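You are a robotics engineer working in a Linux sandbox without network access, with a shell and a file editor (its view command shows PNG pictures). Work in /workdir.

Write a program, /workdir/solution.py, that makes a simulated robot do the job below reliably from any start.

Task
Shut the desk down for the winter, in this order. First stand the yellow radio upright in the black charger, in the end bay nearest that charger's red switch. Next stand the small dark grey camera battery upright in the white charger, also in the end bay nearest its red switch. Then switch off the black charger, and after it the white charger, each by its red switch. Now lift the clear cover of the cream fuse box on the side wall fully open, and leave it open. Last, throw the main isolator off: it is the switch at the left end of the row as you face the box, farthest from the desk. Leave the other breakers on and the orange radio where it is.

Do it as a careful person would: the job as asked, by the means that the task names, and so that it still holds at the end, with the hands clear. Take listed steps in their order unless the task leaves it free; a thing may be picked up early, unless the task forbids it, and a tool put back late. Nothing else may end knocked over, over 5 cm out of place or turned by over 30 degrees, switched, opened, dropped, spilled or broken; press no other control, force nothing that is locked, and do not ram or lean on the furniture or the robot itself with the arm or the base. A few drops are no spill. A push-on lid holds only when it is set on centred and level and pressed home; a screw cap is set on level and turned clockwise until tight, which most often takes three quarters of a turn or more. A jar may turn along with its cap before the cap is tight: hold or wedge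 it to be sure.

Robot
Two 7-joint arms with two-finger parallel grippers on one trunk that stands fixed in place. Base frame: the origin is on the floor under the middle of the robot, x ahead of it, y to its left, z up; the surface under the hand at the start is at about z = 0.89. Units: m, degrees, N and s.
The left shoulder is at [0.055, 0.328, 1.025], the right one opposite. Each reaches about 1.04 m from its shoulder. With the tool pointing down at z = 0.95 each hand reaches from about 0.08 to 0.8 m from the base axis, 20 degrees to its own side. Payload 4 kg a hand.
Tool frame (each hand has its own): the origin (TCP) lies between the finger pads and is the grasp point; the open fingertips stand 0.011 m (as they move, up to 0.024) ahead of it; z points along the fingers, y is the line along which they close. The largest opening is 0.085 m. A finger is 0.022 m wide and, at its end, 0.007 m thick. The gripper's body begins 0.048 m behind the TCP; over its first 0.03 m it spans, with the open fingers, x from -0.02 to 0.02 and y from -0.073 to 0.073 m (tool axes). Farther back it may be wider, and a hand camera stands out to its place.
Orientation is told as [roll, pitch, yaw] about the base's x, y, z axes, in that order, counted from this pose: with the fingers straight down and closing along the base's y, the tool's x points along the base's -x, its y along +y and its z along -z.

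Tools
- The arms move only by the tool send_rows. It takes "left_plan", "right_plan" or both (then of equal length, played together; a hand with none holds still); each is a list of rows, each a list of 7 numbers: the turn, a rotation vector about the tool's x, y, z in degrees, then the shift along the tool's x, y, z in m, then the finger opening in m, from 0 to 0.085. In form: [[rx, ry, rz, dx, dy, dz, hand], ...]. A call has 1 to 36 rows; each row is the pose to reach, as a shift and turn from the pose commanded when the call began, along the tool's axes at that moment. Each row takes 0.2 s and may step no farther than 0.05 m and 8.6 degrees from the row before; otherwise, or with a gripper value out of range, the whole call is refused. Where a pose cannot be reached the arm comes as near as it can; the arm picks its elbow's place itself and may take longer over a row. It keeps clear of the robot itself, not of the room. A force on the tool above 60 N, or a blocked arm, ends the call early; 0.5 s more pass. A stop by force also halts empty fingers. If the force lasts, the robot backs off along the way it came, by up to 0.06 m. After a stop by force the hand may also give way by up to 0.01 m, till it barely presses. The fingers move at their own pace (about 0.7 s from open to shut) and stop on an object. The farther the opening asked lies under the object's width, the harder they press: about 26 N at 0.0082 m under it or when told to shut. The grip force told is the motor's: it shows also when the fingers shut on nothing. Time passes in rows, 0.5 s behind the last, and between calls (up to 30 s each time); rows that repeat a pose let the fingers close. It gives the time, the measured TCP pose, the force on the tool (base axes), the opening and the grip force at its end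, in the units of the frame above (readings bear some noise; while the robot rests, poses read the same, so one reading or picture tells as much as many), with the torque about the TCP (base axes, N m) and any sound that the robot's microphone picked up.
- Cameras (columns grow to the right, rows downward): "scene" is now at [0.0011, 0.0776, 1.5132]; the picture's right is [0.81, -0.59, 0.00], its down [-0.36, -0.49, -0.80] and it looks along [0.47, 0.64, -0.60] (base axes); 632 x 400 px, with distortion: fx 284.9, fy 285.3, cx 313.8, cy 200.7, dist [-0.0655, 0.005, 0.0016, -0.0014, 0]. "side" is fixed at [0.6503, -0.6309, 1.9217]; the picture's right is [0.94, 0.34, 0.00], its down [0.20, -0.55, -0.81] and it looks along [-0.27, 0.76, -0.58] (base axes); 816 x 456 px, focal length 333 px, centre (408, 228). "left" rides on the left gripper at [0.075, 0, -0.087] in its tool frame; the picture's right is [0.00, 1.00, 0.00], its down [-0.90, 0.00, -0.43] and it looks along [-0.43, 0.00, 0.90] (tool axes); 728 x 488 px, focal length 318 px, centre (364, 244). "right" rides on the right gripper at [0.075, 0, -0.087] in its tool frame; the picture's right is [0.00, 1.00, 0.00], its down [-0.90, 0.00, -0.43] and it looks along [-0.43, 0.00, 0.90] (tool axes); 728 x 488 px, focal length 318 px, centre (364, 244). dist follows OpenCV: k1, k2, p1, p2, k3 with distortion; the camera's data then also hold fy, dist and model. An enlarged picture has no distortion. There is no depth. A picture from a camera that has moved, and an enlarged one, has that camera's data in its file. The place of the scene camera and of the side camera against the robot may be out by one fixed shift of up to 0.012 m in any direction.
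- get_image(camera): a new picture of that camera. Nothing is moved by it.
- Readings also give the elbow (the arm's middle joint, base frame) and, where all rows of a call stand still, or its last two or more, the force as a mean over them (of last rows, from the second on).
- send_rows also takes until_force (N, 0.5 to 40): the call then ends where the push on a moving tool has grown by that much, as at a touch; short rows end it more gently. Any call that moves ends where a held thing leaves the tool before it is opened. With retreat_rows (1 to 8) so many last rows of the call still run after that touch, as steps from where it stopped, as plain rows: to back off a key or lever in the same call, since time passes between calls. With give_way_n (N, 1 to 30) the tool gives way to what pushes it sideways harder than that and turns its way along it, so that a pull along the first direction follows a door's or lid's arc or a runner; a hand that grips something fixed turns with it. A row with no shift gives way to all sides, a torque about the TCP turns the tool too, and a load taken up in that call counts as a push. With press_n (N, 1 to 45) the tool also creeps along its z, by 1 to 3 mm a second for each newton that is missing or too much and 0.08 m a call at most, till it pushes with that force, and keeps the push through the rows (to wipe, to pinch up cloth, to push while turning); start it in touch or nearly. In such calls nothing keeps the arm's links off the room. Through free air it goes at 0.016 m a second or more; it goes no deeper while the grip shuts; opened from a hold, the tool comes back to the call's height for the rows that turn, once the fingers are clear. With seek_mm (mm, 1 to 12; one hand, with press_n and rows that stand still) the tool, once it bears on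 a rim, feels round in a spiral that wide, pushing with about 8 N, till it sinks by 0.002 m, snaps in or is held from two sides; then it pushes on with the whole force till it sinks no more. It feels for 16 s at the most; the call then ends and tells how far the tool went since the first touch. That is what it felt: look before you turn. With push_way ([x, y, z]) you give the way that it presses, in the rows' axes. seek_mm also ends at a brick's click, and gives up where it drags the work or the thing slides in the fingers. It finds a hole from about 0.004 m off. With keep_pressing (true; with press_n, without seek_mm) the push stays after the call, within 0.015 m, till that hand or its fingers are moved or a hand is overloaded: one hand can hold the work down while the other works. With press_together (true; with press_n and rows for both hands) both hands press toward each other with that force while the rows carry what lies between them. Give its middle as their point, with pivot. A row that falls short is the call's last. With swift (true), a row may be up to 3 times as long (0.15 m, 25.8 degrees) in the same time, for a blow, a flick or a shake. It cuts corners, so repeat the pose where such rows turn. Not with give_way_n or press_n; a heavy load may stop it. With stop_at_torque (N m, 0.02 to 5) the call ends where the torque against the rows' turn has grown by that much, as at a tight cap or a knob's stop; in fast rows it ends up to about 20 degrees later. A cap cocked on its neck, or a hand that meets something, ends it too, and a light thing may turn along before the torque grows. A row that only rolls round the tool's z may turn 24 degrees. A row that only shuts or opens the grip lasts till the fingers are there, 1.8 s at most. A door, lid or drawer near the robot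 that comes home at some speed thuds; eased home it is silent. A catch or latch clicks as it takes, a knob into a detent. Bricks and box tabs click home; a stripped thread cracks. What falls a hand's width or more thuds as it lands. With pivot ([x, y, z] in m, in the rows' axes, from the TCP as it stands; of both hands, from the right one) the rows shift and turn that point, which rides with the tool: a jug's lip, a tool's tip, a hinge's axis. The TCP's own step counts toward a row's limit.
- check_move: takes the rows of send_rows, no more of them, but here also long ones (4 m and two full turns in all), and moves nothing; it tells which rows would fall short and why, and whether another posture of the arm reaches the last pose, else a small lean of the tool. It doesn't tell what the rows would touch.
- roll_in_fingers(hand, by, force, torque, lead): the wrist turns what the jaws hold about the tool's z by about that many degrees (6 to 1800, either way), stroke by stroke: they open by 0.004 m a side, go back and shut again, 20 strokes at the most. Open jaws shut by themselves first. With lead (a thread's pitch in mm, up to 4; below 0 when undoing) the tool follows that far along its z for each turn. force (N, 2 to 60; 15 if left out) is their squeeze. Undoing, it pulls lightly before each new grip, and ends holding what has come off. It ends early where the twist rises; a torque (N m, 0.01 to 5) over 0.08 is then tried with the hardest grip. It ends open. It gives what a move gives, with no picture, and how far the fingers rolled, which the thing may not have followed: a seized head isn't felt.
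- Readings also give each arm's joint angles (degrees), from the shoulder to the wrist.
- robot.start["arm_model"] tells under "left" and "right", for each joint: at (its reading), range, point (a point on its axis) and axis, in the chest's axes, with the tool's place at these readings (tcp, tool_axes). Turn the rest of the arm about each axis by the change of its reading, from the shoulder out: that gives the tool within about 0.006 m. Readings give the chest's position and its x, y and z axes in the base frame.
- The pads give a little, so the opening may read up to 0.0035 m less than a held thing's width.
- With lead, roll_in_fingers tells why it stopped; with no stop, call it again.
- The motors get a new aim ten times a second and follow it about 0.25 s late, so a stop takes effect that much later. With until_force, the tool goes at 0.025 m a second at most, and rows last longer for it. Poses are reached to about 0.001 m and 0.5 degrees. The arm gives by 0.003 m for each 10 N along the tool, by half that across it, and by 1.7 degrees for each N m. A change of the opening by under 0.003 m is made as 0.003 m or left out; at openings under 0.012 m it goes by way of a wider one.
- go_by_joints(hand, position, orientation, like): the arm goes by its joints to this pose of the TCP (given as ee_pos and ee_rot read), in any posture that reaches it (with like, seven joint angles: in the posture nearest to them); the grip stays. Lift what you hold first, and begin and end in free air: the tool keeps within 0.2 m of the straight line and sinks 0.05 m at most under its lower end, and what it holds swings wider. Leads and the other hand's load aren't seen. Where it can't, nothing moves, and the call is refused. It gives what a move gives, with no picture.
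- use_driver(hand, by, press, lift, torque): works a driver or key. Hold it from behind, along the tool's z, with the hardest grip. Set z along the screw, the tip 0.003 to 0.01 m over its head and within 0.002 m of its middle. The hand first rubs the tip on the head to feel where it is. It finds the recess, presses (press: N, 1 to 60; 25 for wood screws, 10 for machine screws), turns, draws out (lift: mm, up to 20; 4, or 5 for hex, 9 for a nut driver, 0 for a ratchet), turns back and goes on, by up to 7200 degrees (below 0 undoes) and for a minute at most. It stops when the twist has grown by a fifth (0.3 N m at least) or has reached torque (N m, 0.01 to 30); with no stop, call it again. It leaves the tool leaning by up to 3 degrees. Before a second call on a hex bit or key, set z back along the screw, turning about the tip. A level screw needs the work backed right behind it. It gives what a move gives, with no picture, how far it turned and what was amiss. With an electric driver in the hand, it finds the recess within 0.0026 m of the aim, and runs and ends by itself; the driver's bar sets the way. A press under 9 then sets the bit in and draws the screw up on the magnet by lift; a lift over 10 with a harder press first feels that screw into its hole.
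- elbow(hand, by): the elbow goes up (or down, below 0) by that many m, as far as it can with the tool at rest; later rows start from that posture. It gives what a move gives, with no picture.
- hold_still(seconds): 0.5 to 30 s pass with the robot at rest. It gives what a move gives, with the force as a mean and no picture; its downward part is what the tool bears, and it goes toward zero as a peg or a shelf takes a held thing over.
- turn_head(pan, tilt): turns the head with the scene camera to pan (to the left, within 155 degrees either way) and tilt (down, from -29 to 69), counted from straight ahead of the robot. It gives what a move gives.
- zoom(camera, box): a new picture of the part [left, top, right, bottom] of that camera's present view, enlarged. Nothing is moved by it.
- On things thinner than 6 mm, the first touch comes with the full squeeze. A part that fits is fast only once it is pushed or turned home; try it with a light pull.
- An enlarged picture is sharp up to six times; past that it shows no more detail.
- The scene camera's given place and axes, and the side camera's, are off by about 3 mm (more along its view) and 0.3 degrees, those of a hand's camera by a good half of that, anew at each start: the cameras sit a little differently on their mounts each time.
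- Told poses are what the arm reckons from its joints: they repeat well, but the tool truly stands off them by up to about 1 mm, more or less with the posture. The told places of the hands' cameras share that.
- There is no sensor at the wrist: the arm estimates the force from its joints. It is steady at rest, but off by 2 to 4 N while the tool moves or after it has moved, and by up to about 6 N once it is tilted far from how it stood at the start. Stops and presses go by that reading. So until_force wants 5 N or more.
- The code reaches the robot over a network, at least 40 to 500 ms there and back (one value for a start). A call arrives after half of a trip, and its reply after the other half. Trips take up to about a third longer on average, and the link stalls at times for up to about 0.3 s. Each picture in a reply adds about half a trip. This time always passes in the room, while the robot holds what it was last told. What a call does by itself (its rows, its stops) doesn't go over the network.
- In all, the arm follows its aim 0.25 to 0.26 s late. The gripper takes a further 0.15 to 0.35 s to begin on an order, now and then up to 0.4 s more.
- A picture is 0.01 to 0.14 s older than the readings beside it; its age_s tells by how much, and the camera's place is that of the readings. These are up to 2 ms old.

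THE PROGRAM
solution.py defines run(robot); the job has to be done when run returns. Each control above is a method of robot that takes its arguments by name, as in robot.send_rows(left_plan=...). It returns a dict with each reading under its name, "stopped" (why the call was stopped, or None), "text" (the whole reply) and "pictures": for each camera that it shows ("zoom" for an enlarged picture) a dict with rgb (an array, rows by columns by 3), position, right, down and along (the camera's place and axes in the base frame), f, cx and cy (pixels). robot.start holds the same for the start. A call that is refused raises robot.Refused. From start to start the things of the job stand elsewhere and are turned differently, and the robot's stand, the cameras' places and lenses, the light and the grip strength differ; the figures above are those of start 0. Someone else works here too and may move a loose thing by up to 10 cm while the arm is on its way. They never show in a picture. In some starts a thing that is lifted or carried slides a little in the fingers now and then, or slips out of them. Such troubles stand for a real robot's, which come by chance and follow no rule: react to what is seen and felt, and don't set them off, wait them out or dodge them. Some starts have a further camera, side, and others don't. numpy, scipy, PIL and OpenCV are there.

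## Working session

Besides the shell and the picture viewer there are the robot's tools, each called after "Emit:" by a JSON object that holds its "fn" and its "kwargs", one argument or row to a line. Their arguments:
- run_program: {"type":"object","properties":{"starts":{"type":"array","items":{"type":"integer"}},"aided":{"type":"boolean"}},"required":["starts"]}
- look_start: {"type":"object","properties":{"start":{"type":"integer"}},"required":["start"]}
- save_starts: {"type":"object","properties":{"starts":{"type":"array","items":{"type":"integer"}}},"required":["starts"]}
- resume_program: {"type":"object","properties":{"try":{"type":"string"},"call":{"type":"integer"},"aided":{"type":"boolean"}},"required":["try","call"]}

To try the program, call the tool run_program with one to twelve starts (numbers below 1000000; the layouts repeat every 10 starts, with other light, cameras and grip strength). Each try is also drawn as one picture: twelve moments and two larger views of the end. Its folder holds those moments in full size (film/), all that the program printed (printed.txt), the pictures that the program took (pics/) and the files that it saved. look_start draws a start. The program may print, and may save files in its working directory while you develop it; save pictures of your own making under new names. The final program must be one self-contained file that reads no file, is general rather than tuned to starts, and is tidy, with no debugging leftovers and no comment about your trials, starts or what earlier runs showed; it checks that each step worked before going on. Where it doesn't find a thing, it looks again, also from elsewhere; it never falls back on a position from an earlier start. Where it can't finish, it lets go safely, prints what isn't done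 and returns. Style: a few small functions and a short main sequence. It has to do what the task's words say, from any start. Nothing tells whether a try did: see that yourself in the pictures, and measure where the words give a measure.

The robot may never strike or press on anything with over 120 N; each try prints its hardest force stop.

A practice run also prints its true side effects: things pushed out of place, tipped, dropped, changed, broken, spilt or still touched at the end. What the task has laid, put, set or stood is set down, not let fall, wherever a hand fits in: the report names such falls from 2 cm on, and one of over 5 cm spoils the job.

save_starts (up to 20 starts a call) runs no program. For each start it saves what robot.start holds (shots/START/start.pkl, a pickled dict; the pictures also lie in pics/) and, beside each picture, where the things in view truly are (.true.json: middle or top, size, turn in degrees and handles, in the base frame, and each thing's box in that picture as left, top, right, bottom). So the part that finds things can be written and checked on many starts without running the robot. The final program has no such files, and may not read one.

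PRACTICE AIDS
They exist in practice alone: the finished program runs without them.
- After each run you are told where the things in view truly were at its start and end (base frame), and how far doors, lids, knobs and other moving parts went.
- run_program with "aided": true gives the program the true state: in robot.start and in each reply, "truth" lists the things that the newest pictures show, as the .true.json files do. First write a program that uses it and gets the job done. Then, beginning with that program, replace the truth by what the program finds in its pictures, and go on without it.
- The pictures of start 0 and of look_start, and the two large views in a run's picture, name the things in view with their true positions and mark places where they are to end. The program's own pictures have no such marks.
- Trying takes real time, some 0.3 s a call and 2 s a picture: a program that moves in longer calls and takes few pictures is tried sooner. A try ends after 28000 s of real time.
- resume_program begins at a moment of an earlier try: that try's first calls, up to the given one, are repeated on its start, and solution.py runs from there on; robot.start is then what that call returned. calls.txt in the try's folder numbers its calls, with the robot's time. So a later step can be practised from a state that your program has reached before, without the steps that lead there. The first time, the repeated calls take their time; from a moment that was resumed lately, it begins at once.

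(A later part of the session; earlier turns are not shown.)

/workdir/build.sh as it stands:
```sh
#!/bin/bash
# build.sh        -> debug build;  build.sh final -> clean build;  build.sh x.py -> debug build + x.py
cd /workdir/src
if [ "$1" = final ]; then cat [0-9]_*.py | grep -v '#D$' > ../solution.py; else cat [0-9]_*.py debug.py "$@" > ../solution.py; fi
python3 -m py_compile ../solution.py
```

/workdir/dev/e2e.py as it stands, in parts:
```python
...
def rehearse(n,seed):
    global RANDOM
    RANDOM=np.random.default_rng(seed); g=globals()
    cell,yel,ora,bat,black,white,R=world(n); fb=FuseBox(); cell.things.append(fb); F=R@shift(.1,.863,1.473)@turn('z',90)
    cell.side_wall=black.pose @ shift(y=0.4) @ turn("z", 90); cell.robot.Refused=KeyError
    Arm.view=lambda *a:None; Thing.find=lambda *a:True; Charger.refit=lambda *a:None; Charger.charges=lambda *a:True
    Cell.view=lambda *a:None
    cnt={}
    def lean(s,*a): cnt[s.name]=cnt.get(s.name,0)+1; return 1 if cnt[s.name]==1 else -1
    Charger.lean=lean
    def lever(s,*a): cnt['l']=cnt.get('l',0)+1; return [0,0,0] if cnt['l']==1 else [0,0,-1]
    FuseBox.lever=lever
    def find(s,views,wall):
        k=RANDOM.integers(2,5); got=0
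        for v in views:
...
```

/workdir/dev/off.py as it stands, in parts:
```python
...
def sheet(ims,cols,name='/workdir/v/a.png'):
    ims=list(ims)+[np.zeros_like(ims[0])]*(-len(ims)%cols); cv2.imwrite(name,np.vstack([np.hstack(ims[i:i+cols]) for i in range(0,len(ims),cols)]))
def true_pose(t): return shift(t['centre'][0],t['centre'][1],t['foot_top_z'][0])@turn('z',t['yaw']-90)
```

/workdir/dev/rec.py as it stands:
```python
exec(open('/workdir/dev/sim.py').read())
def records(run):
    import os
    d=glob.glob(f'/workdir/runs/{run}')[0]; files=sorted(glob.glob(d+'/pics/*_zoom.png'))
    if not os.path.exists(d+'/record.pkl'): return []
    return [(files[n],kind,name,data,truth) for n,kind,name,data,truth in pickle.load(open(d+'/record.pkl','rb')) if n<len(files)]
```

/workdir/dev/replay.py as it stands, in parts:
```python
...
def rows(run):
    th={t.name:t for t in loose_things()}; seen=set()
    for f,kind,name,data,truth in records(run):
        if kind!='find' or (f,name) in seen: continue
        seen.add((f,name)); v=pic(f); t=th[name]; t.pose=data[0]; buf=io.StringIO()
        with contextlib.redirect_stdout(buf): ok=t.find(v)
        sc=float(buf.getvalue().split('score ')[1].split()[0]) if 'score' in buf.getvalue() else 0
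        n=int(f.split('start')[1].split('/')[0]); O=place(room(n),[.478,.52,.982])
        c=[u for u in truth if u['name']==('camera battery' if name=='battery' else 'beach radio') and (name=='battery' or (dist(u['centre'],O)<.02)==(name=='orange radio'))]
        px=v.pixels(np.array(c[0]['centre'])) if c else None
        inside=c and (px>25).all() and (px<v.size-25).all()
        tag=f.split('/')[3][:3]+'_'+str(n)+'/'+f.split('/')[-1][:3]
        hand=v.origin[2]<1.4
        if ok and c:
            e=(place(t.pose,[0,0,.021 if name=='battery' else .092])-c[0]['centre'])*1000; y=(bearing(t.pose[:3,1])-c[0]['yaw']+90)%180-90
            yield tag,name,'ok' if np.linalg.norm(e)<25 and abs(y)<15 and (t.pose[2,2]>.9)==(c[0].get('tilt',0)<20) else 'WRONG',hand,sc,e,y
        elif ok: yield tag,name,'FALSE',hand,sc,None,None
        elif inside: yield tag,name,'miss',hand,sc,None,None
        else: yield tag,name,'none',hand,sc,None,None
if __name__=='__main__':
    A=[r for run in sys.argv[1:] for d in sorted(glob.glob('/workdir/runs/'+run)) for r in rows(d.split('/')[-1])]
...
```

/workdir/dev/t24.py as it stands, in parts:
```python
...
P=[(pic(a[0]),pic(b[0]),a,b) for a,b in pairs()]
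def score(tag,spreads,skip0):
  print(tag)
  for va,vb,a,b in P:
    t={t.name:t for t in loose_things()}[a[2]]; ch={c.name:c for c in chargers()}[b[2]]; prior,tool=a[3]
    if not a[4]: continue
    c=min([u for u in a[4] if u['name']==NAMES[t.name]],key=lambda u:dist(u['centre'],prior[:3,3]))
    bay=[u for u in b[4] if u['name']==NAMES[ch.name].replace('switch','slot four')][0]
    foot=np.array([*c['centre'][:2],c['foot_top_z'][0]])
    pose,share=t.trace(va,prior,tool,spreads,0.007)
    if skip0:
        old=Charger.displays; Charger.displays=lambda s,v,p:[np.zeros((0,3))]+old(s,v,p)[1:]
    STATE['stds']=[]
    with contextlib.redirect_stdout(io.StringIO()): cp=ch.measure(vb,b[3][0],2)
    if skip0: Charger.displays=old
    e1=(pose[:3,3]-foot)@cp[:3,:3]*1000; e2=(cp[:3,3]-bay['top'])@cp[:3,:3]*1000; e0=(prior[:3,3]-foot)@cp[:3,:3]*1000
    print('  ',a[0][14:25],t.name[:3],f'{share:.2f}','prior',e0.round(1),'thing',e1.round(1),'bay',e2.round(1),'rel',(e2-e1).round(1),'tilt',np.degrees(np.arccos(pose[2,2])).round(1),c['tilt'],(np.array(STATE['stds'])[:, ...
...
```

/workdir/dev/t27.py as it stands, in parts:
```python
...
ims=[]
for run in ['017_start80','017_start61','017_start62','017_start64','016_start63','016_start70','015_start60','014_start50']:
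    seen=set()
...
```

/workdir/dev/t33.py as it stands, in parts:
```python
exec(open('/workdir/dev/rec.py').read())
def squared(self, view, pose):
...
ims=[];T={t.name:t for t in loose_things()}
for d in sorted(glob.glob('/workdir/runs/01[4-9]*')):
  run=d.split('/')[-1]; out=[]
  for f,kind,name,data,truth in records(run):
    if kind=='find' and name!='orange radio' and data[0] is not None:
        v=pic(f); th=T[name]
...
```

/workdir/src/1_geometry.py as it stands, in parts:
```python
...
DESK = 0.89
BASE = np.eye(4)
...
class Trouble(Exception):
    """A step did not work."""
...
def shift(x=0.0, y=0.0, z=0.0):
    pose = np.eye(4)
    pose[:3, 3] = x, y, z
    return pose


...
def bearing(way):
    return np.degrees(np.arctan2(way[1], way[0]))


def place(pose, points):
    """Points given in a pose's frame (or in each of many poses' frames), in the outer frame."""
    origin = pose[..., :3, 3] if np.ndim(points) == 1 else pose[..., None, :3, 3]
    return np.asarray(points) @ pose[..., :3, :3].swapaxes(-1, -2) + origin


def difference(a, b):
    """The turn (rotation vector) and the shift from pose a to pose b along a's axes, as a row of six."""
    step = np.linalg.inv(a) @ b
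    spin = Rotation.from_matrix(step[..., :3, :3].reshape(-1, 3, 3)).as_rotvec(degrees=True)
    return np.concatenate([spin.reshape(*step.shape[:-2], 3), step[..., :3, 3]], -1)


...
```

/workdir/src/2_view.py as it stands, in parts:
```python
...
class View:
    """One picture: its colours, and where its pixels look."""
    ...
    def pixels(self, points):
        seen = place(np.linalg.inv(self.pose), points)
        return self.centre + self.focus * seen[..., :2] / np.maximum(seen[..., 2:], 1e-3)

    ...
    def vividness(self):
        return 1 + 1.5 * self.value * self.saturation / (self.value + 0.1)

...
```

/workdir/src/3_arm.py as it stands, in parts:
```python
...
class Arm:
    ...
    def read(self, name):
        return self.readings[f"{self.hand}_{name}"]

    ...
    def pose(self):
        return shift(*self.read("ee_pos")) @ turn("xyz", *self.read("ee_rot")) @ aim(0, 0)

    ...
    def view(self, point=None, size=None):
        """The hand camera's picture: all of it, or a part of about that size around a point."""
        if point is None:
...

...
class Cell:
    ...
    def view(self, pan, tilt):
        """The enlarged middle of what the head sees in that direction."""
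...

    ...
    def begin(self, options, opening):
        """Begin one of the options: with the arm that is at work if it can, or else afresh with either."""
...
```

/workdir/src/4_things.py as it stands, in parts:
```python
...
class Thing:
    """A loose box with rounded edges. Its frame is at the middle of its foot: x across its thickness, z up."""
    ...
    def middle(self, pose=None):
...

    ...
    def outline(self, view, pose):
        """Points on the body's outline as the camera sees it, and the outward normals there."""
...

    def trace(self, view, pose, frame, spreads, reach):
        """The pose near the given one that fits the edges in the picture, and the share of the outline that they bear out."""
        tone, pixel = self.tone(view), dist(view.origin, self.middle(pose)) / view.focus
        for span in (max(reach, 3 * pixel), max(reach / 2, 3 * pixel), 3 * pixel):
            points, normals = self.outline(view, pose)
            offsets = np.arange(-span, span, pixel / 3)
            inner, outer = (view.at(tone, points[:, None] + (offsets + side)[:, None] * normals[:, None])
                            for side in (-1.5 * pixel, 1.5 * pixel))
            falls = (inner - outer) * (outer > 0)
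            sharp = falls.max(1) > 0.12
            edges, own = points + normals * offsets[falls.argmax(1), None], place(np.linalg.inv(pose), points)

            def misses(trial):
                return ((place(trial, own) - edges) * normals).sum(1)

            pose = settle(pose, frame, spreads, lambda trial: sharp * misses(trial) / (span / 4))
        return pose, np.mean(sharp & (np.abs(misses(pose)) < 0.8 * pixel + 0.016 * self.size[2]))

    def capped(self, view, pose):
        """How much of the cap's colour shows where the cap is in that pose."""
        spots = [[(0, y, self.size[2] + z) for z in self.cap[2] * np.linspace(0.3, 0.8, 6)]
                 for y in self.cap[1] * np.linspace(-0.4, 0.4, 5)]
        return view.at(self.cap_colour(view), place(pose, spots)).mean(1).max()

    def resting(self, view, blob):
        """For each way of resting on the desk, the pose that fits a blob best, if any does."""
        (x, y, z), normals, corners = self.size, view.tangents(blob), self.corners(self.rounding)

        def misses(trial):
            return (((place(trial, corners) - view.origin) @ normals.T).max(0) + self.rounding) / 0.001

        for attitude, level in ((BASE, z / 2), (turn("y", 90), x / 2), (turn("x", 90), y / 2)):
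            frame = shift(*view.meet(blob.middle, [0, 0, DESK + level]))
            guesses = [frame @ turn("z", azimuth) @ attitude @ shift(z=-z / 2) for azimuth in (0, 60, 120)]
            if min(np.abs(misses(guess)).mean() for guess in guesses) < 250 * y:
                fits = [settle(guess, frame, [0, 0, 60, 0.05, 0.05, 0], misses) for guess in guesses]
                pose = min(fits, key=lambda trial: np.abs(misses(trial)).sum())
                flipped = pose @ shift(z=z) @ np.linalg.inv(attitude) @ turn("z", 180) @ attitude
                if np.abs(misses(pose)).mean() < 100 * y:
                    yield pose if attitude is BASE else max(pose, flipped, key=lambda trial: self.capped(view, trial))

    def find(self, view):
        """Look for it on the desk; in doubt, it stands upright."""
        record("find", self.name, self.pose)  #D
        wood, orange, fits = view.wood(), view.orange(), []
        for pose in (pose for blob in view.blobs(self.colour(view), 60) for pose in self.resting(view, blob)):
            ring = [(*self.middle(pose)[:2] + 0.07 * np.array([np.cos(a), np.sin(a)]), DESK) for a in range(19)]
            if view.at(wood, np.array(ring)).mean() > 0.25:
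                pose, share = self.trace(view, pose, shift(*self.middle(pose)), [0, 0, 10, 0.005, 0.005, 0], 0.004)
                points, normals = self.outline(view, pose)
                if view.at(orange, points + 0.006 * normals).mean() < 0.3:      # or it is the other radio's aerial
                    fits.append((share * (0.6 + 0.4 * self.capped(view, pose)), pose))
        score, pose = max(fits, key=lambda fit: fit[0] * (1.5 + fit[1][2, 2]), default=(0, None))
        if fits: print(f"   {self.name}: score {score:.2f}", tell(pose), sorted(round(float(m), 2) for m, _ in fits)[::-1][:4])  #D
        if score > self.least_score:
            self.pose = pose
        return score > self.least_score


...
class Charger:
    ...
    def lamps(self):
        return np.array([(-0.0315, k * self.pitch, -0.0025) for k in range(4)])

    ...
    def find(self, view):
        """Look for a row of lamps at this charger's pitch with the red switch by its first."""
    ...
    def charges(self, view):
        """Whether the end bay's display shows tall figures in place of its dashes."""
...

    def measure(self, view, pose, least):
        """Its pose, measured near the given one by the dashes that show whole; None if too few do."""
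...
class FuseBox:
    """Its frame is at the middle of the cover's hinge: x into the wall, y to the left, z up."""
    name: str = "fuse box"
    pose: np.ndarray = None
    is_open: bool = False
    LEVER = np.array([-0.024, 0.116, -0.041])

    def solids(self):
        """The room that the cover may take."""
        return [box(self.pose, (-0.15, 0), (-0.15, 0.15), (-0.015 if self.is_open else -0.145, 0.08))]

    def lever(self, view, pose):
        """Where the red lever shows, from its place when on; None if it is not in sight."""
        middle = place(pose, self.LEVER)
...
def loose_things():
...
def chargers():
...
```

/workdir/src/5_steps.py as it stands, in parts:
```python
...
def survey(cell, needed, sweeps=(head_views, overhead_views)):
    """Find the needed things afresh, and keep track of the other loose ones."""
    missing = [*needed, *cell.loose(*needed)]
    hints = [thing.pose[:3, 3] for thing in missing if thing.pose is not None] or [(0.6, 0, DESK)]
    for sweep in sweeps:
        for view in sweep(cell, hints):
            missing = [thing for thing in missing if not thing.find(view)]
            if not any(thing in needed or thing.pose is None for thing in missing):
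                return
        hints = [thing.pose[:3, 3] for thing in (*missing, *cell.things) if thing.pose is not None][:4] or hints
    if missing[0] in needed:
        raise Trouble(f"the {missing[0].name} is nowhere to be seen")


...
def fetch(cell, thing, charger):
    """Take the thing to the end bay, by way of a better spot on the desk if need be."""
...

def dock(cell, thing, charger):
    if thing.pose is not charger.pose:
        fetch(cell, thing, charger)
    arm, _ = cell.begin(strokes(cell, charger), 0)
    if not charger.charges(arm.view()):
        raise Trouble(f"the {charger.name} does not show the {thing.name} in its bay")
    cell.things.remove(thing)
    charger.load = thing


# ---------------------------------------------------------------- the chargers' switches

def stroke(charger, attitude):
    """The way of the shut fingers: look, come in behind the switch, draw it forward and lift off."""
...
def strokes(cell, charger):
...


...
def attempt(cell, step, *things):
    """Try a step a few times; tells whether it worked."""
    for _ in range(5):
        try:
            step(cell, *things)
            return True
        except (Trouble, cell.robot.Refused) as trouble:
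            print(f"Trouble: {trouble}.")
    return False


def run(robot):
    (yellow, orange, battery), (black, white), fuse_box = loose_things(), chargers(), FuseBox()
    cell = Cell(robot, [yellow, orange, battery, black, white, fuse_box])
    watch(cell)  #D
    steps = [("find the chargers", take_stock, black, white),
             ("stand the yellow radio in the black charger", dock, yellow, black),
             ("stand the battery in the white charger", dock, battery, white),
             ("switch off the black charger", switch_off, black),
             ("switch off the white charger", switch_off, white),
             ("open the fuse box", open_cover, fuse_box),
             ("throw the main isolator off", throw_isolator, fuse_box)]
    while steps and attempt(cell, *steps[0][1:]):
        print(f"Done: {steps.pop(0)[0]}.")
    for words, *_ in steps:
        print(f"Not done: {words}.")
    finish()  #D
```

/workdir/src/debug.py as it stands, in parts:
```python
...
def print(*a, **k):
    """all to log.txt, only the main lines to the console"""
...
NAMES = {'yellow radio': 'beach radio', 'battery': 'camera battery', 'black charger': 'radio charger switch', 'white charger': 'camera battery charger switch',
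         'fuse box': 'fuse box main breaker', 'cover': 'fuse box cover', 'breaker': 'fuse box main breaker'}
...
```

View /workdir/v/a.png

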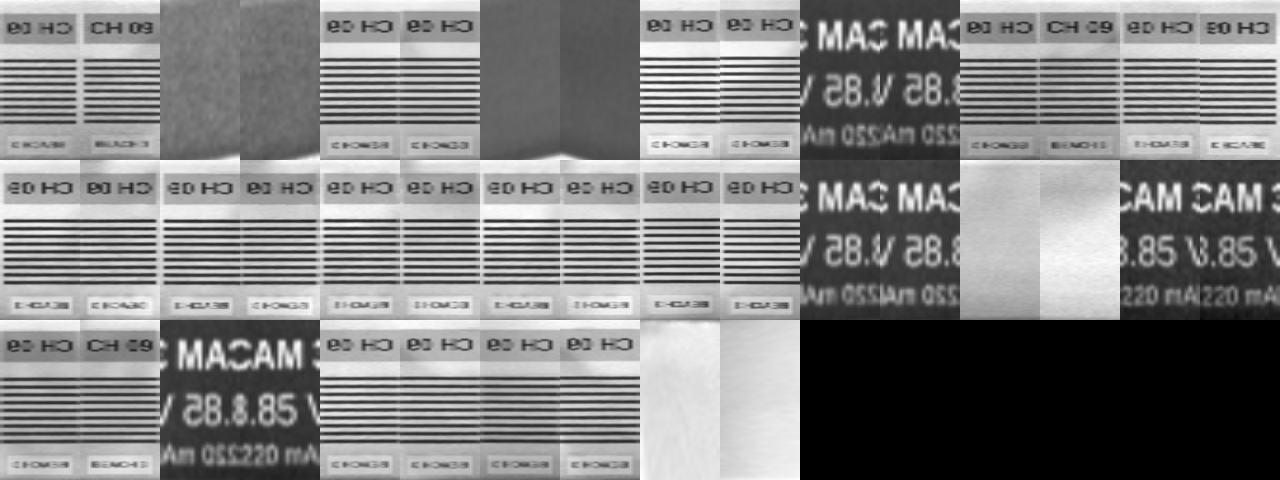

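```bash
cd /workdir/dev; cat > t34.py <<'EOF'
exec(open('/workdir/dev/rec.py').read())
T={t.name:t for t in loose_things()}
D=[]
for d in sorted(glob.glob('/workdir/runs/01[4-9]*')):
  run=d.split('/')[-1]; out=[]
  for f,kind,name,data,truth in records(run):
    if kind=='find' and name!='orange radio' and data[0] is not None:
        v=pic(f); th=T[name]
        if dist(v.origin,data[0][:3,3])>.3: continue
        th.pose=data[0]
        with contextlib.redirect_stdout(io.StringIO()): ok=th.find(v)
        c=[u for u in truth if u['name']==NAMES[name]]
        if not ok or not c: continue
        c=min(c,key=lambda u:dist(u['centre'],th.pose[:3,3]))
        if c['tilt']<5: D.append((v,th,th.pose,c))
for sp in([0,0,10,.005,.005,0],[0,0,10,.005,.005,.002],[0,0,10,.005,.005,.005],[0,0,4,.005,.005,.005]):
  for nm in('yellow radio','battery'):
    E=[]
    for v,th,p,c in D:
        if th.name!=nm: continue
        q,s=th.trace(v,p,shift(*th.middle(p)),sp,.004); t=true_pose(c); f=np.sign((t[:3,3]-v.origin)@t[:3,0])
        E.append([(bearing(q[:3,1])-c['yaw']+90)%180-90,*((q[:3,3]-t[:3,3])@t[:3,:3]*[f,f,1]*1000),s])
    E=np.array(E); print(sp,nm,'mean',E.mean(0).round(2),'sd',E.std(0).round(2)); print('   ',E[:,0].round(1))
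EOF
OMP_NUM_THREADS=1 python3 t34.py
```

```text
[0, 0, 10, 0.005, 0.005, 0] yellow radio mean [ 1.05  0.93 -0.79  0.    0.95] sd [2.83 1.46 1.41 0.   0.04]
    [-0.3  5.9  0.9  1.6  0.4  0.1  1.8 -1.2 -1.2  6.4 -3.3  4.3 -4.3  7.  -1.   4.5 -0.5 -0.3  0.7  6.9  0.1 -0.1  0.9 -0.4  1.1 -0.  -0.5 -0.3]
[0, 0, 10, 0.005, 0.005, 0] battery mean [ 0.08 -0.45 -0.55  0.    0.94] sd [0.9  0.96 1.09 0.   0.03]
    [ 0.7 -0.5  0.9  0.6 -0.3 -0.3 -2.2  0.  -0.1  1.7  0.   0.3]
[0, 0, 10, 0.005, 0.005, 0.002] yellow radio mean [ 0.41  1.76 -0.92 -0.89  0.96] sd [1.66 2.34 1.34 1.58 0.04]
    [ 0.1  2.   1.   2.1  1.3 -0.2  0.1 -0.3 -2.6  0.4 -1.4  6.9 -1.4  0.9 -0.7  0.  -1.1  1.5  0.9  0.1  0.2  0.5  1.  -1.6  1.4 -0.1 -0.6  0.9]
[0, 0, 10, 0.005, 0.005, 0.002] battery mean [ 0.32  1.56 -0.53 -2.09  0.95] sd [0.56 1.88 1.06 1.73 0.02]
    [ 0.4  0.3  0.8  0.9  0.5 -0.4 -0.6 -0.3  0.6  1.4  0.   0.2]
[0, 0, 10, 0.005, 0.005, 0.005] yellow radio mean [ 0.38  1.74 -0.92 -0.88  0.96] sd [1.65 2.32 1.35 1.57 0.04]
    [ 0.   1.9  0.9  2.1  1.3 -0.2  0.1 -0.4 -2.6  0.4 -1.6  6.8 -1.5  0.9 -0.6 -0.1 -1.   1.5  0.9 -0.4  0.3  0.4  0.9 -1.4  1.4 -0.2 -0.5  1. ]
[0, 0, 10, 0.005, 0.005, 0.005] battery mean [ 0.33  1.55 -0.52 -2.08  0.95] sd [0.58 1.88 1.06 1.73 0.02]
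    [ 0.5  0.2  0.8  0.8  0.5 -0.5 -0.6 -0.3  0.7  1.5  0.1  0.2]
[0, 0, 4, 0.005, 0.005, 0.005] yellow radio mean [ 0.4   1.73 -0.92 -0.87  0.96] sd [1.66 2.32 1.35 1.57 0.04]
    [-0.   2.1  0.8  2.   1.4 -0.2  0.2 -0.1 -2.6  0.7 -1.9  6.8 -1.5  0.9 -0.5 -0.1 -1.1  1.5  0.9 -0.4  0.3  0.4  1.  -1.4  1.4 -0.2 -0.5  1. ]
[0, 0, 4, 0.005, 0.005, 0.005] battery mean [ 0.35  1.55 -0.53 -2.08  0.95] sd [0.58 1.89 1.06 1.75 0.02]
    [ 0.5  0.3  0.8  0.9  0.6 -0.5 -0.6 -0.3  0.7  1.5  0.1  0.2]
```

```bash
cd /workdir/dev; python3 - <<'EOF'
s=open('t34.py').read()
a=s.index("for sp in")
s=s[:a]+'''
import inspect,textwrap
src=open('/workdir/src/4_things.py').read(); src=textwrap.dedent(src[src.index("    def trace("):src.index("    def capped(")])
for k in(0.7,1):
 exec(src.replace("lambda trial: sharp * misses(trial) / (span / 4))",f"lambda trial: sharp * (misses(trial) - {k}*np.median(misses(trial))) / (span / 4))")); Thing.trace=trace
'''+''.join(' '+l+'\n' for l in s[a:].split('\n')).replace("([0,0,10,.005,.005,0],[0,0,10,.005,.005,.002],[0,0,10,.005,.005,.005],[0,0,4,.005,.005,.005])","([0,0,10,.005,.005,0],)")
s+='''
v,th,p,c=[d for d in D if d[1].name=='yellow radio'][11]
ims=[]
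for im in ((v.rgb[:,:,::-1]*400).clip(0,255).astype(np.uint8),cv2.cvtColor(((v.vividness()-1)*180).clip(0,255).astype(np.uint8),cv2.COLOR_GRAY2BGR)):
    im=cv2.resize(im,None,fx=2,fy=2)
    for pose,col in((p,(255,0,255)),):
        for q in v.pixels(th.outline(v,pose)[0]): cv2.circle(im,tuple((q*2+.5).round().astype(int)),2,col,-1)
    ims.append(im[150:850,500:950])
sheet(ims,2)
'''
open('t35.py','w').write(s)
EOF
OMP_NUM_THREADS=1 python3 t35.py
```

```text
[0, 0, 10, 0.005, 0.005, 0] yellow radio mean [ 0.2   0.33 -0.87  0.    0.95] sd [1.9  1.6  1.39 0.   0.04]
    [ 1.5  0.6  0.7  1.9  0.5  2.2 -0.1 -0.4 -3.5  1.4 -1.9  7.7 -1.4 -0.9 -0.4  0.1 -1.1 -0.7 -1.2  1.1 -0.3  0.4  0.9 -0.7  1.3 -1.4 -0.6 -0.3]
[0, 0, 10, 0.005, 0.005, 0] battery mean [ 0.62 -0.71 -0.53  0.    0.95] sd [0.85 1.03 1.09 0.   0.03]
    [ 0.9  0.9  1.2  0.8  0.3 -0.4 -1.1  0.9  1.2  2.4  0.   0.3]
[0, 0, 10, 0.005, 0.005, 0] yellow radio mean [ 0.05  0.21 -0.92  0.    0.95] sd [2.19 1.72 1.38 0.   0.04]
    [ 2.1  1.   1.2  1.9  0.7 -2.5  0.1 -0.1 -3.5  0.6 -2.   8.7 -1.9 -1.3 -1.9  0.3 -1.6 -0.3 -1.2  0.5  0.   0.4  0.9 -0.8  1.3 -1.9 -1.1  1.8]
[0, 0, 10, 0.005, 0.005, 0] battery mean [ 0.27 -0.74 -0.55  0.    0.95] sd [0.58 1.03 1.08 0.   0.03]
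    [ 0.5  0.1  1.   0.7  0.3 -0.4 -0.7 -0.4  0.7  1.3 -0.   0.1]
```

View /workdir/v/a.png

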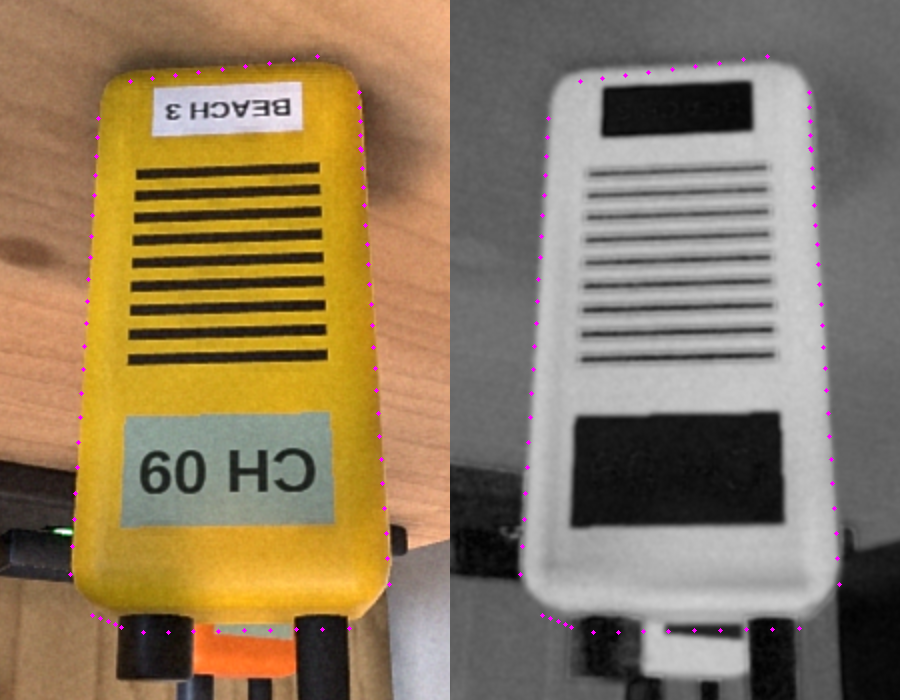

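```bash
cd /workdir/dev; cat > t36.py <<'EOF'
exec(open('/workdir/dev/t24.py').read().split("def score")[0])
import textwrap
src=open('/workdir/src/4_things.py').read(); src=textwrap.dedent(src[src.index("    def trace("):src.index("    def capped(")])
for k in(0,0.7):
  exec(src.replace("lambda trial: sharp * misses(trial) / (span / 4))",f"lambda trial: sharp * (misses(trial) - {k}*np.median(misses(trial))) / (span / 4))")); Thing.trace=trace
  E={}
  for va,vb,a,b in P:
    t={t.name:t for t in loose_things()}[a[2]]; ch={c.name:c for c in chargers()}[b[2]]; prior,tool=a[3]
    if not a[4]: continue
    c=min([u for u in a[4] if u['name']==NAMES[t.name]],key=lambda u:dist(u['centre'],prior[:3,3]))
    bay=[u for u in b[4] if u['name']==NAMES[ch.name].replace('switch','slot four')][0]
    foot=np.array([*c['centre'][:2],c['foot_top_z'][0]])
    pose,share=t.trace(va,prior,tool,[0, 0.3, 0, 0.003, 0.002, 0.003],0.007)
    with contextlib.redirect_stdout(io.StringIO()): cp=ch.measure(vb,b[3][0],2)
    e1=(pose[:3,3]-foot)@cp[:3,:3]*1000; e2=(cp[:3,3]-bay['top'])@cp[:3,:3]*1000
    E.setdefault(t.name,[]).append((e2-e1)[:2])
  for n,e in E.items(): e=np.array(e); print(k,n,e.mean(0).round(1),e.std(0).round(1),e[:,0].round(1),e[:,1].round(1))
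EOF
OMP_NUM_THREADS=1 python3 t36.py
```

```text
0 yellow radio [0.  0.4] [1.1 0.7] [ 1.6 -0.6  0.9  1.  -0.5 -1.3 -0.6 -1.2 -1.1 -1.6  1.2  1.9 -0.3  1. ] [ 0.8 -0.4  0.7  0.6  1.3 -0.2  1.3  0.1 -0.1 -0.9  0.9  1.5 -0.2  0.1]
0 battery [-1.5  0.3] [0.6 0.4] [-2.  -1.1 -0.4 -1.5 -2.4 -1.6] [-0.3  0.2  1.1  0.4  0.1  0.2]
0.7 yellow radio [0.3 0.4] [1.1 0.7] [ 1.5 -0.4  1.5  1.3 -0.2 -0.8  0.3 -0.6 -1.2 -1.3  1.4  2.1 -0.2  1.4] [ 0.7 -0.4  0.7  0.6  1.3 -0.2  1.3  0.1 -0.1 -0.9  0.9  1.5 -0.2  0.1]
0.7 battery [0.7 0.2] [1.4 0.4] [ 2.2 -0.2 -0.3  2.7  1.3 -1.3] [-0.3  0.2  1.1  0.2 -0.1  0.2]
```

```bash
cd /workdir/dev; sed -i 's/for k in(0,0.7)/for k in(0.3,0.4,0.5)/' t36.py; sed -i 's/for k in(0.7,1)/for k in(0.3,0.4,0.5)/' t35.py; export OMP_NUM_THREADS=1; python3 t36.py | cut -c1-130 > /tmp/a.txt & python3 t35.py | grep mean; wait; cat /tmp/a.txt
```

```text
[0, 0, 10, 0.005, 0.005, 0] yellow radio mean [ 0.08  0.8  -0.92  0.    0.95] sd [1.47 1.43 1.44 0.   0.04]
[0, 0, 10, 0.005, 0.005, 0] battery mean [ 0.4  -0.55 -0.51  0.    0.95] sd [0.71 0.98 1.05 0.   0.03]
[0, 0, 10, 0.005, 0.005, 0] yellow radio mean [ 0.09  0.67 -0.89  0.    0.95] sd [1.23 1.42 1.39 0.   0.04]
[0, 0, 10, 0.005, 0.005, 0] battery mean [ 0.04 -0.66 -0.5   0.    0.94] sd [0.95 1.   1.05 0.   0.03]
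[0, 0, 10, 0.005, 0.005, 0] yellow radio mean [ 0.37  0.55 -0.86  0.    0.95] sd [1.74 1.47 1.39 0.   0.04]
[0, 0, 10, 0.005, 0.005, 0] battery mean [ 0.55 -0.61 -0.51  0.    0.94] sd [0.68 0.97 1.07 0.   0.02]
0.3 yellow radio [0.1 0.4] [1.1 0.7] [ 1.6 -0.5  0.8  1.  -0.7 -1.3 -0.4 -1.  -1.1 -1.5  1.3  1.9 -0.3  1.1] [ 0.8 -0.4  0.7  0.6 
0.3 battery [-1.4  0.3] [0.7 0.4] [-2.1 -0.9 -0.3 -1.5 -2.2 -1.6] [-0.3  0.2  1.1  0.4  0.   0.2]
0.4 yellow radio [0.  0.4] [1.2 0.7] [ 1.5 -0.4  0.9  1.2 -0.9 -1.2 -1.1 -1.  -1.1 -1.4  1.3  2.  -0.3  1.2] [ 0.8 -0.4  0.7  0.6 
0.4 battery [-1.   0.3] [1.  0.4] [-2.2 -0.8 -0.4 -1.6  0.7 -1.6] [-0.3  0.2  1.1  0.4 -0.1  0.2]
0.5 yellow radio [0.2 0.4] [1.1 0.7] [ 1.5 -0.4  0.9  1.2 -0.7 -1.   0.7 -1.1 -1.2 -1.5  1.3  2.  -0.3  1.1] [ 0.7 -0.4  0.7  0.6 
0.5 battery [-0.4  0.2] [1.3 0.4] [-2.1 -0.7 -0.2  1.2  1.3 -1.6] [-0.3  0.2  1.1  0.3 -0.1  0.2]
```

```bash
cd /workdir/dev; cat > t37.py <<'EOF'
exec(open('/workdir/dev/t24.py').read().split("def score")[0])
ims=[]
for va,vb,a,b in P:
    t={t.name:t for t in loose_things()}[a[2]]; prior,tool=a[3]
    if not a[4] or t.name!='battery': continue
    pose,share=t.trace(va,prior,tool,[0, 0.3, 0, 0.003, 0.002, 0.003],0.007)
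    c=[u for u in a[4] if u['name']==NAMES[t.name]][0]; print(c['size'],c['tilt'],(difference(prior,pose)[3:]*1000).round(1),(difference(prior,true_pose(c))[3:]*1000).round(1))
    im=(va.rgb[:,:,::-1]*400).clip(0,255).astype(np.uint8).copy()
    for p in va.pixels(t.outline(va,pose)[0]): cv2.circle(im,tuple(p.round().astype(int)),1,(255,0,255),-1)
    ims.append(im[90:420,200:530])
sheet(ims,3); im=cv2.imread('/workdir/v/a.png'); cv2.imwrite('/workdir/v/a.png',cv2.resize(im,None,fx=1.3,fy=1.3))
EOF
OMP_NUM_THREADS=1 python3 t37.py
```

```text
[0.034, 0.013, 0.042] 0 [-3.4 -0.4 -8.5] [-0.7 -0.  -5.9]
[0.034, 0.013, 0.042] 1 [-0.5 -0.1  0.6] [-1.8  0.4 -0.2]
[0.034, 0.013, 0.042] 0 [ 0.8  0.9 -0.2] [-1.  -0.7 -0.6]
[0.034, 0.013, 0.042] 1 [-3.2  1.3 -3.5] [ 0.6 -0.6 -1.1]
[0.034, 0.013, 0.042] 0 [ 2.3 -0.3 -5.6] [ 0.1 -0.3 -4.4]
[0.034, 0.013, 0.042] 0 [ 0.6 -0.1  1.5] [-1.  -0.2 -0.2]
```

View /workdir/v/a.png

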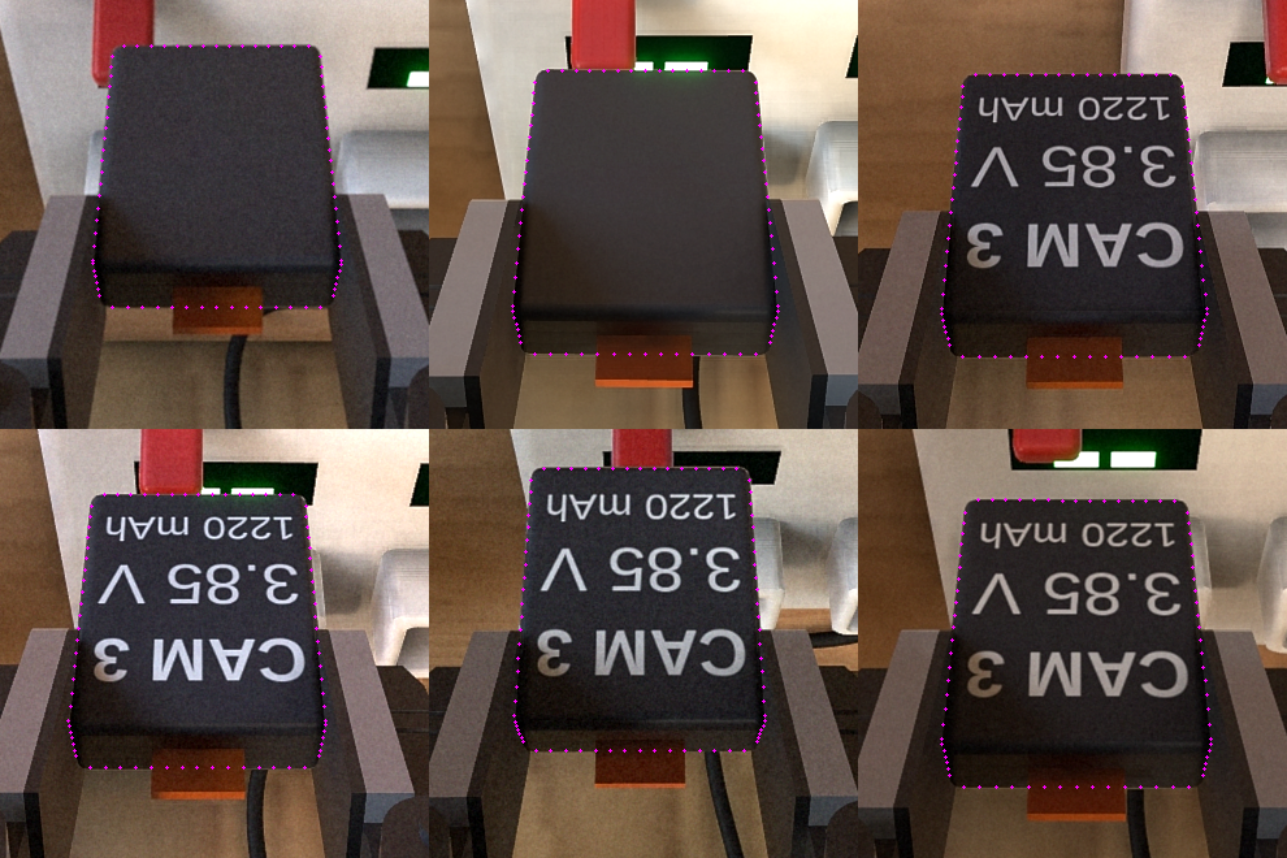

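```bash
cd /workdir/dev; python3 - <<'EOF'
s=open('t36.py').read()
s=s.replace("for k in(0.3,0.4,0.5):","for k,o in((0,.03),(0,.1),(0,.3),(.4,.1),(.4,.3)):\n  View.darkness=lambda s:1-(o+.2)/.23*np.log((s.value+o)/(1+o))")
s=s.replace("    if not a[4]: continue","    if not a[4] or t.name!='battery': continue").replace("print(k,n,","print(k,o,n,")
open('t38.py','w').write(s)
EOF
OMP_NUM_THREADS=1 python3 t38.py
```

```text
0 0.03 battery [-1.5  0.3] [0.6 0.4] [-2.  -1.1 -0.4 -1.5 -2.4 -1.6] [-0.3  0.2  1.1  0.4  0.1  0.2]
0 0.1 battery [-0.5  0.1] [1.5 0.5] [-1.6  2.4 -0.4 -0.8 -2.4 -0.5] [-0.3 -0.5  1.   0.3  0.1 -0. ]
0 0.3 battery [-0.9  0.3] [0.7 0.4] [-1.1 -0.4 -0.4 -0.7 -2.3 -0.3] [-0.2  0.2  1.1  0.4  0.1 -0. ]
0.4 0.1 battery [1.7 0. ] [3.1 0.5] [ 1.9  3.4 -0.4 -0.3 -1.8  7.6] [-0.3 -0.6  1.1  0.2  0.  -0.1]
0.4 0.3 battery [1.4 0.1] [1.5 0.5] [ 2.7  0.7 -0.5 -0.2  2.1  3.4] [-0.1  0.1  1.1  0.4 -0.1 -0.5]
```

```bash
cd /workdir; python3 - <<'EOF'
p='src/4_things.py'; s=open(p).read()
def rep(a,b):
    global s
    assert s.count(a)==1,(a,s.count(a)); s=s.replace(a,b)
rep('''    def trace(self, view, pose, frame, spreads, reach):
        """The pose near the given one that fits the edges in the picture, and the share of the outline that they bear out."""
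''','''    def trace(self, view, pose, frame, spreads, reach, leeway=0.0):
        """The pose near the given one that fits the edges in the picture, and the share of the outline that they
        bear out. Leeway is the part of a misfit in size that is let pass."""
''')
rep('''                return ((place(trial, own) - edges) * normals).sum(1)
''','''                off = ((place(trial, own) - edges) * normals).sum(1)
                return off - leeway * np.median(off)
''')
rep('''        """How much of the cap's colour shows where the cap is in that pose."""
''','''        """How much of the cap's colour shows along lines through where the cap is in that pose."""
''')
rep("place(pose, spots)).mean(1).max()","place(pose, spots)).mean(1)")
rep('''                    yield pose if attitude is BASE else max(pose, flipped, key=lambda trial: self.capped(view, trial))
''','''                    yield pose if attitude is BASE else max(pose, flipped, key=topness)
''')
rep('''        for attitude, level in ((BASE, z / 2)''','''        def topness(trial):
            lines = self.capped(view, trial)
            return lines.max() - lines.min() / 2

        for attitude, level in ((BASE, z / 2)''')
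rep('''"""Look for it on the desk; in doubt, it stands upright."""''','''"""Look for it on the desk; from afar and in doubt, it is taken to stand upright."""''')
rep("[0, 0, 10, 0.005, 0.005, 0], 0.004)","[0, 0, 10, 0.005, 0.005, 0], 0.004, 0.4)")
rep('''                    fits.append((share * (0.6 + 0.4 * self.capped(view, pose)), pose))
        score, pose = max(fits, key=lambda fit: fit[0] * (1.5 + fit[1][2, 2]), default=(0, None))
''','''                    fits.append((share * (0.6 + 0.4 * self.capped(view, pose).max()), pose))
        doubt = 1.1 * (view.origin[2] - DESK)
        score, pose = max(fits, key=lambda fit: fit[0] * (1 + doubt * fit[1][2, 2]), default=(0, None))
''')
rep("(-0.0315, k * self.pitch","(-0.0322, k * self.pitch")
rep("np.array([-0.024, 0.116, -0.041])","np.array([-0.024, 0.116, -0.041])")
open(p,'w').write(s)

p='src/5_steps.py'; s=open(p).read()
a=s.index("def dock("); b=s.index("# ---------------------------------------------------------------- the chargers' switches")
s=s[:a]+'''def dock(cell, thing, charger):
    if charger.load is None:
        fetch(cell, thing, charger)
        cell.things.remove(thing)
        charger.load = thing
    arm, _ = cell.begin(strokes(cell, charger), 0)
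    if not charger.charges(arm.view()):
        cell.things.append(thing)
        charger.load = None
        raise Trouble(f"the {charger.name} does not show the {thing.name} in its bay")


'''+s[b:]
rep('''    """Try a step a few times; tells whether it worked."""
    for _ in range(5):
        try:
''','''    """Try a step a few times, looking for its charger anew after trouble; tells whether it worked."""
    for again in range(6):
        try:
            if again and isinstance(things[-1], Charger):
                with suppress(Trouble):
                    survey(cell, things[-1:], (head_views,))
''')
rep('''    if missing[0] in needed:
''','''    if missing[0] in needed:
''')
open(p,'w').write(s)
EOF
cd dev; OMP_NUM_THREADS=1 timeout 580 python3 replay.py '01[67]*'
```

```text
yellow radio head 19 ok; min score [0.54 0.7  0.8 ] max none 0 err rms [7.1 9.1 0. ] yaw max 7.6
     yellow radio head 016_70/007 WRONG 0.83; 016_70/053 WRONG 0.79; 016_70/073 WRONG 0.8; 016_70/080 WRONG 0.83; 016_70/094 WRONG 0.8; 016_70/113 WRONG 0.83; 016_70/119 WRONG 0.87; 016_70/133 WRONG 0.83; 016_70/137 WRONG 0.84; 016_70/157 WRONG 0.79 10
yellow radio hand 28 ok; min score [0.69 0.7  0.71] max none 0 err rms [1.6 1.7 0. ] yaw max 2.4
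     yellow radio hand 016_70/057 miss 0; 016_70/058 miss 0; 016_70/062 miss 0; 016_70/064 WRONG 0.79; 016_70/083 miss 0; 016_70/084 miss 0; 016_70/088 WRONG 0.77; 016_70/097 miss 0; 016_70/098 miss 0; 016_70/101 miss 0; 016_70/104 WRONG 0.84; 016_70/122 miss 0; 016_70/123 miss 0; 016_70/126 WRONG 0.83 22
orange radio head 10 ok; min score [0.66 0.66 0.72] max none 0 err rms [13.2 10.4  0. ] yaw max 1.7
     orange radio head 016_63/018 FALSE 0.94; 016_63/032 FALSE 0.89; 017_61/018 FALSE 0.94; 017_61/030 FALSE 0.93; 017_61/050 FALSE 0.64; 017_61/071 FALSE 0.63; 017_61/091 FALSE 0.64; 017_61/111 FALSE 0.63; 017_61/153 FALSE 0.93; 017_62/024 FALSE 0.87; 017_62/026 FALSE 0.84; 017_62/051 FALSE 0.84; 017_80/090 FALSE 1.0 13
orange radio hand 6 ok; min score [0.9  0.93 0.93] max none 0 err rms [1.1 2.4 0. ] yaw max 2.6
     orange radio hand 017_80/094 FALSE 1.0 1
battery head 24 ok; min score [0.91 0.91 0.91] max none 0.29 err rms [7.7 8.  0. ] yaw max 3.2
     battery head 017_64/007 miss 0.37; 017_64/014 miss 0; 017_64/017 miss 0.3; 017_64/024 miss 0; 017_64/033 miss 0.47 5
battery hand 11 ok; min score [0.84 0.84 0.92] max none 0.17 err rms [1.  1.7 0. ] yaw max 5.1
     battery hand 016_70/088 miss 0; 016_70/126 miss 0; 016_70/144 miss 0; 016_70/163 miss 0; 017_80/094 miss 0.11 5
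```

```bash
cd /workdir/dev; cat > t39.py <<'EOF'
exec(open('/workdir/dev/replay.py').read().split("if __name__")[0])
for r in rows('016_start70'):
    if r[2]=='WRONG' and r[0][-3:] in('007','053','064','088'): print(r)
th=loose_things()[0]
for f,kind,name,data,truth in records('016_start70'):
    if f[-12:-9] in('007','053','064') and name=='yellow radio' and kind=='find': print([ (u['centre'],u['tilt'],u['yaw']) for u in truth if u['name']=='beach radio']); th.find(pic(f))
for f,kind,name,data,truth in records('017_start80'):
    if int(f[-12:-9])>70 and name=='yellow radio' and kind=='find': print(f[-12:],[ (u['centre'],u['tilt'],u['yaw']) for u in truth if u['name']=='beach radio']); th.find(pic(f))
EOF
OMP_NUM_THREADS=1 python3 t39.py
```

```text
('016_70/007', 'yellow radio', 'WRONG', np.False_, 0.83, array([ 38.8708,  28.9698, -64.    ]), np.float64(-10.703585221092709))
('016_70/053', 'yellow radio', 'WRONG', np.False_, 0.79, array([ 13.385 ,   8.7035, -25.    ]), np.float64(4.97898351842116))
('016_70/064', 'yellow radio', 'WRONG', np.True_, 0.79, array([ 17.4651, -12.988 , -25.    ]), np.float64(-11.82697418010089))
('016_70/088', 'yellow radio', 'WRONG', np.True_, 0.77, array([  8.854 , -10.2201, -25.    ]), np.float64(-6.726006529997306))
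[([0.435, 0.308, 0.982], 0, -131.0), ([0.478, 0.52, 0.982], 0, -95.0)]
   yellow radio: score 0.83 [0.4017 0.2800 0.9180] yaw -141.7 tilt 90.0 [0.83, 0.5, 0.41]
[([0.699, 0.443, 1.007], 0, -91.0), ([0.478, 0.52, 0.982], 0, -95.0)]
   yellow radio: score 0.79 [0.7124 0.4517 0.8900] yaw 94.0 tilt 0.0 [0.79]
[([0.699, 0.443, 1.007], 0, -91.0), ([0.478, 0.52, 0.982], 0, -95.0)]
   yellow radio: score 0.79 [0.7165 0.4300 0.8900] yaw -102.8 tilt 0.0 [0.79]
082_zoom.png [([0.501, 0.462, 0.907], 90, -83.0), ([0.382, 0.566, 0.907], 90, -124.0)]
   yellow radio: score 0.93 [0.5910 0.4684 0.9070] yaw -82.6 tilt 90.0 [0.93, 0.7]
086_zoom.png [([0.501, 0.462, 0.907], 90, -83.0), ([0.382, 0.566, 0.907], 90, -124.0)]
   yellow radio: score 0.91 [0.5902 0.4725 0.9070] yaw -82.3 tilt 90.0 [0.91, 0.69]
090_zoom.png [([0.501, 0.462, 0.907], 90, -83.0), ([0.382, 0.566, 0.907], 90, -124.0)]
   yellow radio: score 0.93 [0.5902 0.4631 0.9070] yaw -82.8 tilt 90.0 [0.93, 0.76]
094_zoom.png [([0.501, 0.462, 0.907], 90, -83.0), ([0.382, 0.566, 0.907], 90, -124.0)]
   yellow radio: score 1.00 [0.5906 0.4737 0.9070] yaw -82.3 tilt 90.0 [1.0, 0.66]
096_zoom.png [([0.501, 0.462, 0.907], 90, -83.0), ([0.382, 0.566, 0.907], 90, -124.0)]
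   yellow radio: score 0.80 [0.5912 0.4733 0.9070] yaw -82.5 tilt 90.0 [0.8, 0.54, 0.37]
101_zoom.png [([0.501, 0.462, 0.907], 90, -83.0), ([0.382, 0.566, 0.907], 90, -124.0)]
102_zoom.png [([0.501, 0.462, 0.907], 90, -83.0), ([0.382, 0.566, 0.907], 90, -124.0)]
   yellow radio: score 1.00 [0.5905 0.4733 0.9070] yaw -82.9 tilt 90.0 [1.0, 0.69]
```

```bash
cd /workdir/dev; export OMP_NUM_THREADS=1; sed -i 's/^    Cell.view=lambda \*a:None/    Cell.view=lambda *a:None; Charger.find=lambda *a:True/' e2e.py; (timeout 560 python3 e2e.py 0 0 1 2 3 4 > /tmp/a.txt &  timeout 560 python3 e2e.py 0 5 6 7 8 9 > /tmp/b.txt; wait); cat /tmp/a.txt /tmp/b.txt; cd ..; ./build.sh
```

```text
0 ok 68s l0:1 r0:2 |dock l0:4 l1:3 |dock l0:1 l0:6 l0:1 |swit l0:3 |swit l0:1 |open l0:1 l0:1 l0:1 l0:0 l0:0 l0:1 l0:3 l0:2 l0:1 l2:4 |thro l0:1 l0:1 l3:3 l2:2 l0:1 l0:1 l3:3
1 dock 106s l0:1 r0:2 |dock r1:3 r0:2 [it is out of reach.] r0:2 r0:1 [it is out of reach.] r0:2 r0:1 [it is out of reach.] r0:2 r0:1 [it is out of reach.] r0:2 r0:1 [it is out of reach.] r0:2 r0:1 [it is out of reach.]
2 ok 16s l0:1 r0:2 |dock l0:4 l0:2 |dock l0:1 l2:9 l1:2 |swit l0:2 |swit l0:1 |open l0:1 l0:0 l0:1 l0:1 l0:2 l0:1 l1:3 |thro l0:2 l0:1 l0:2 l0:2
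3 ok 17s l0:1 r0:2 |dock r1:6 r0:2 |dock r0:1 r0:6 r0:1 |swit r0:2 |swit r0:1 |open r1:3 r0:2 r0:2 r0:1 r0:0 r1:1 l2:2 l0:1 l0:1 l0:2 |thro l0:1 l0:0 l0:1
4 ok 41s l0:1 r0:2 |dock l1:7 l0:2 |dock l0:1 l0:6 l0:1 |swit l0:2 |swit l0:1 |open l0:1 l0:1 l0:1 l0:0 l0:0 l0:1 l0:2 l0:2 l0:1 l0:2 l1:4 |thro l0:1 l0:1 l0:2 l0:2
5 ok 24s l0:1 r0:2 |dock l3:6 l1:3 |dock l0:1 l0:6 l0:1 |swit l1:3 |swit l0:1 |open l0:1 l0:2 l0:1 l0:1 l0:2 l0:2 |thro l0:2 l0:2 l1:2
6 ok 17s l0:1 r0:2 |dock r2:7 r0:2 |dock r0:1 r0:5 r0:1 |swit r0:2 |swit r0:1 |open r1:3 r0:2 r0:0 r2:2 l1:1 l0:1 l0:1 l0:2 |thro l0:1 l0:0 l0:1 l0:1 l0:1
7 ok 16s l0:1 r0:2 |dock r1:5 r0:2 |dock r0:1 r0:6 r0:1 |swit r0:2 |swit r0:1 |open r1:3 r0:2 r0:2 r0:1 r0:0 r0:1 l1:1 l0:1 l0:1 l0:2 |thro l0:1 l0:0 l0:1
8 ok 20s l0:1 r0:2 |dock l2:6 l0:2 |dock l0:1 l2:10 l0:1 |swit l0:1 |swit l0:1 |open l0:1 l0:0 l0:0 l0:0 l0:1 l0:1 l0:2 l0:1 l1:3 |thro l0:2 l0:1 l0:2 l0:1 l0:2
9 ok 17s l0:1 r0:2 |dock r1:6 r0:2 |dock r0:1 r0:5 r0:1 |swit r0:2 |swit r0:1 |open r1:3 r0:2 r0:2 r0:1 r0:0 r0:1 l1:1 l0:1 l0:1 l0:2 |thro l0:1 l0:0 l0:1
```

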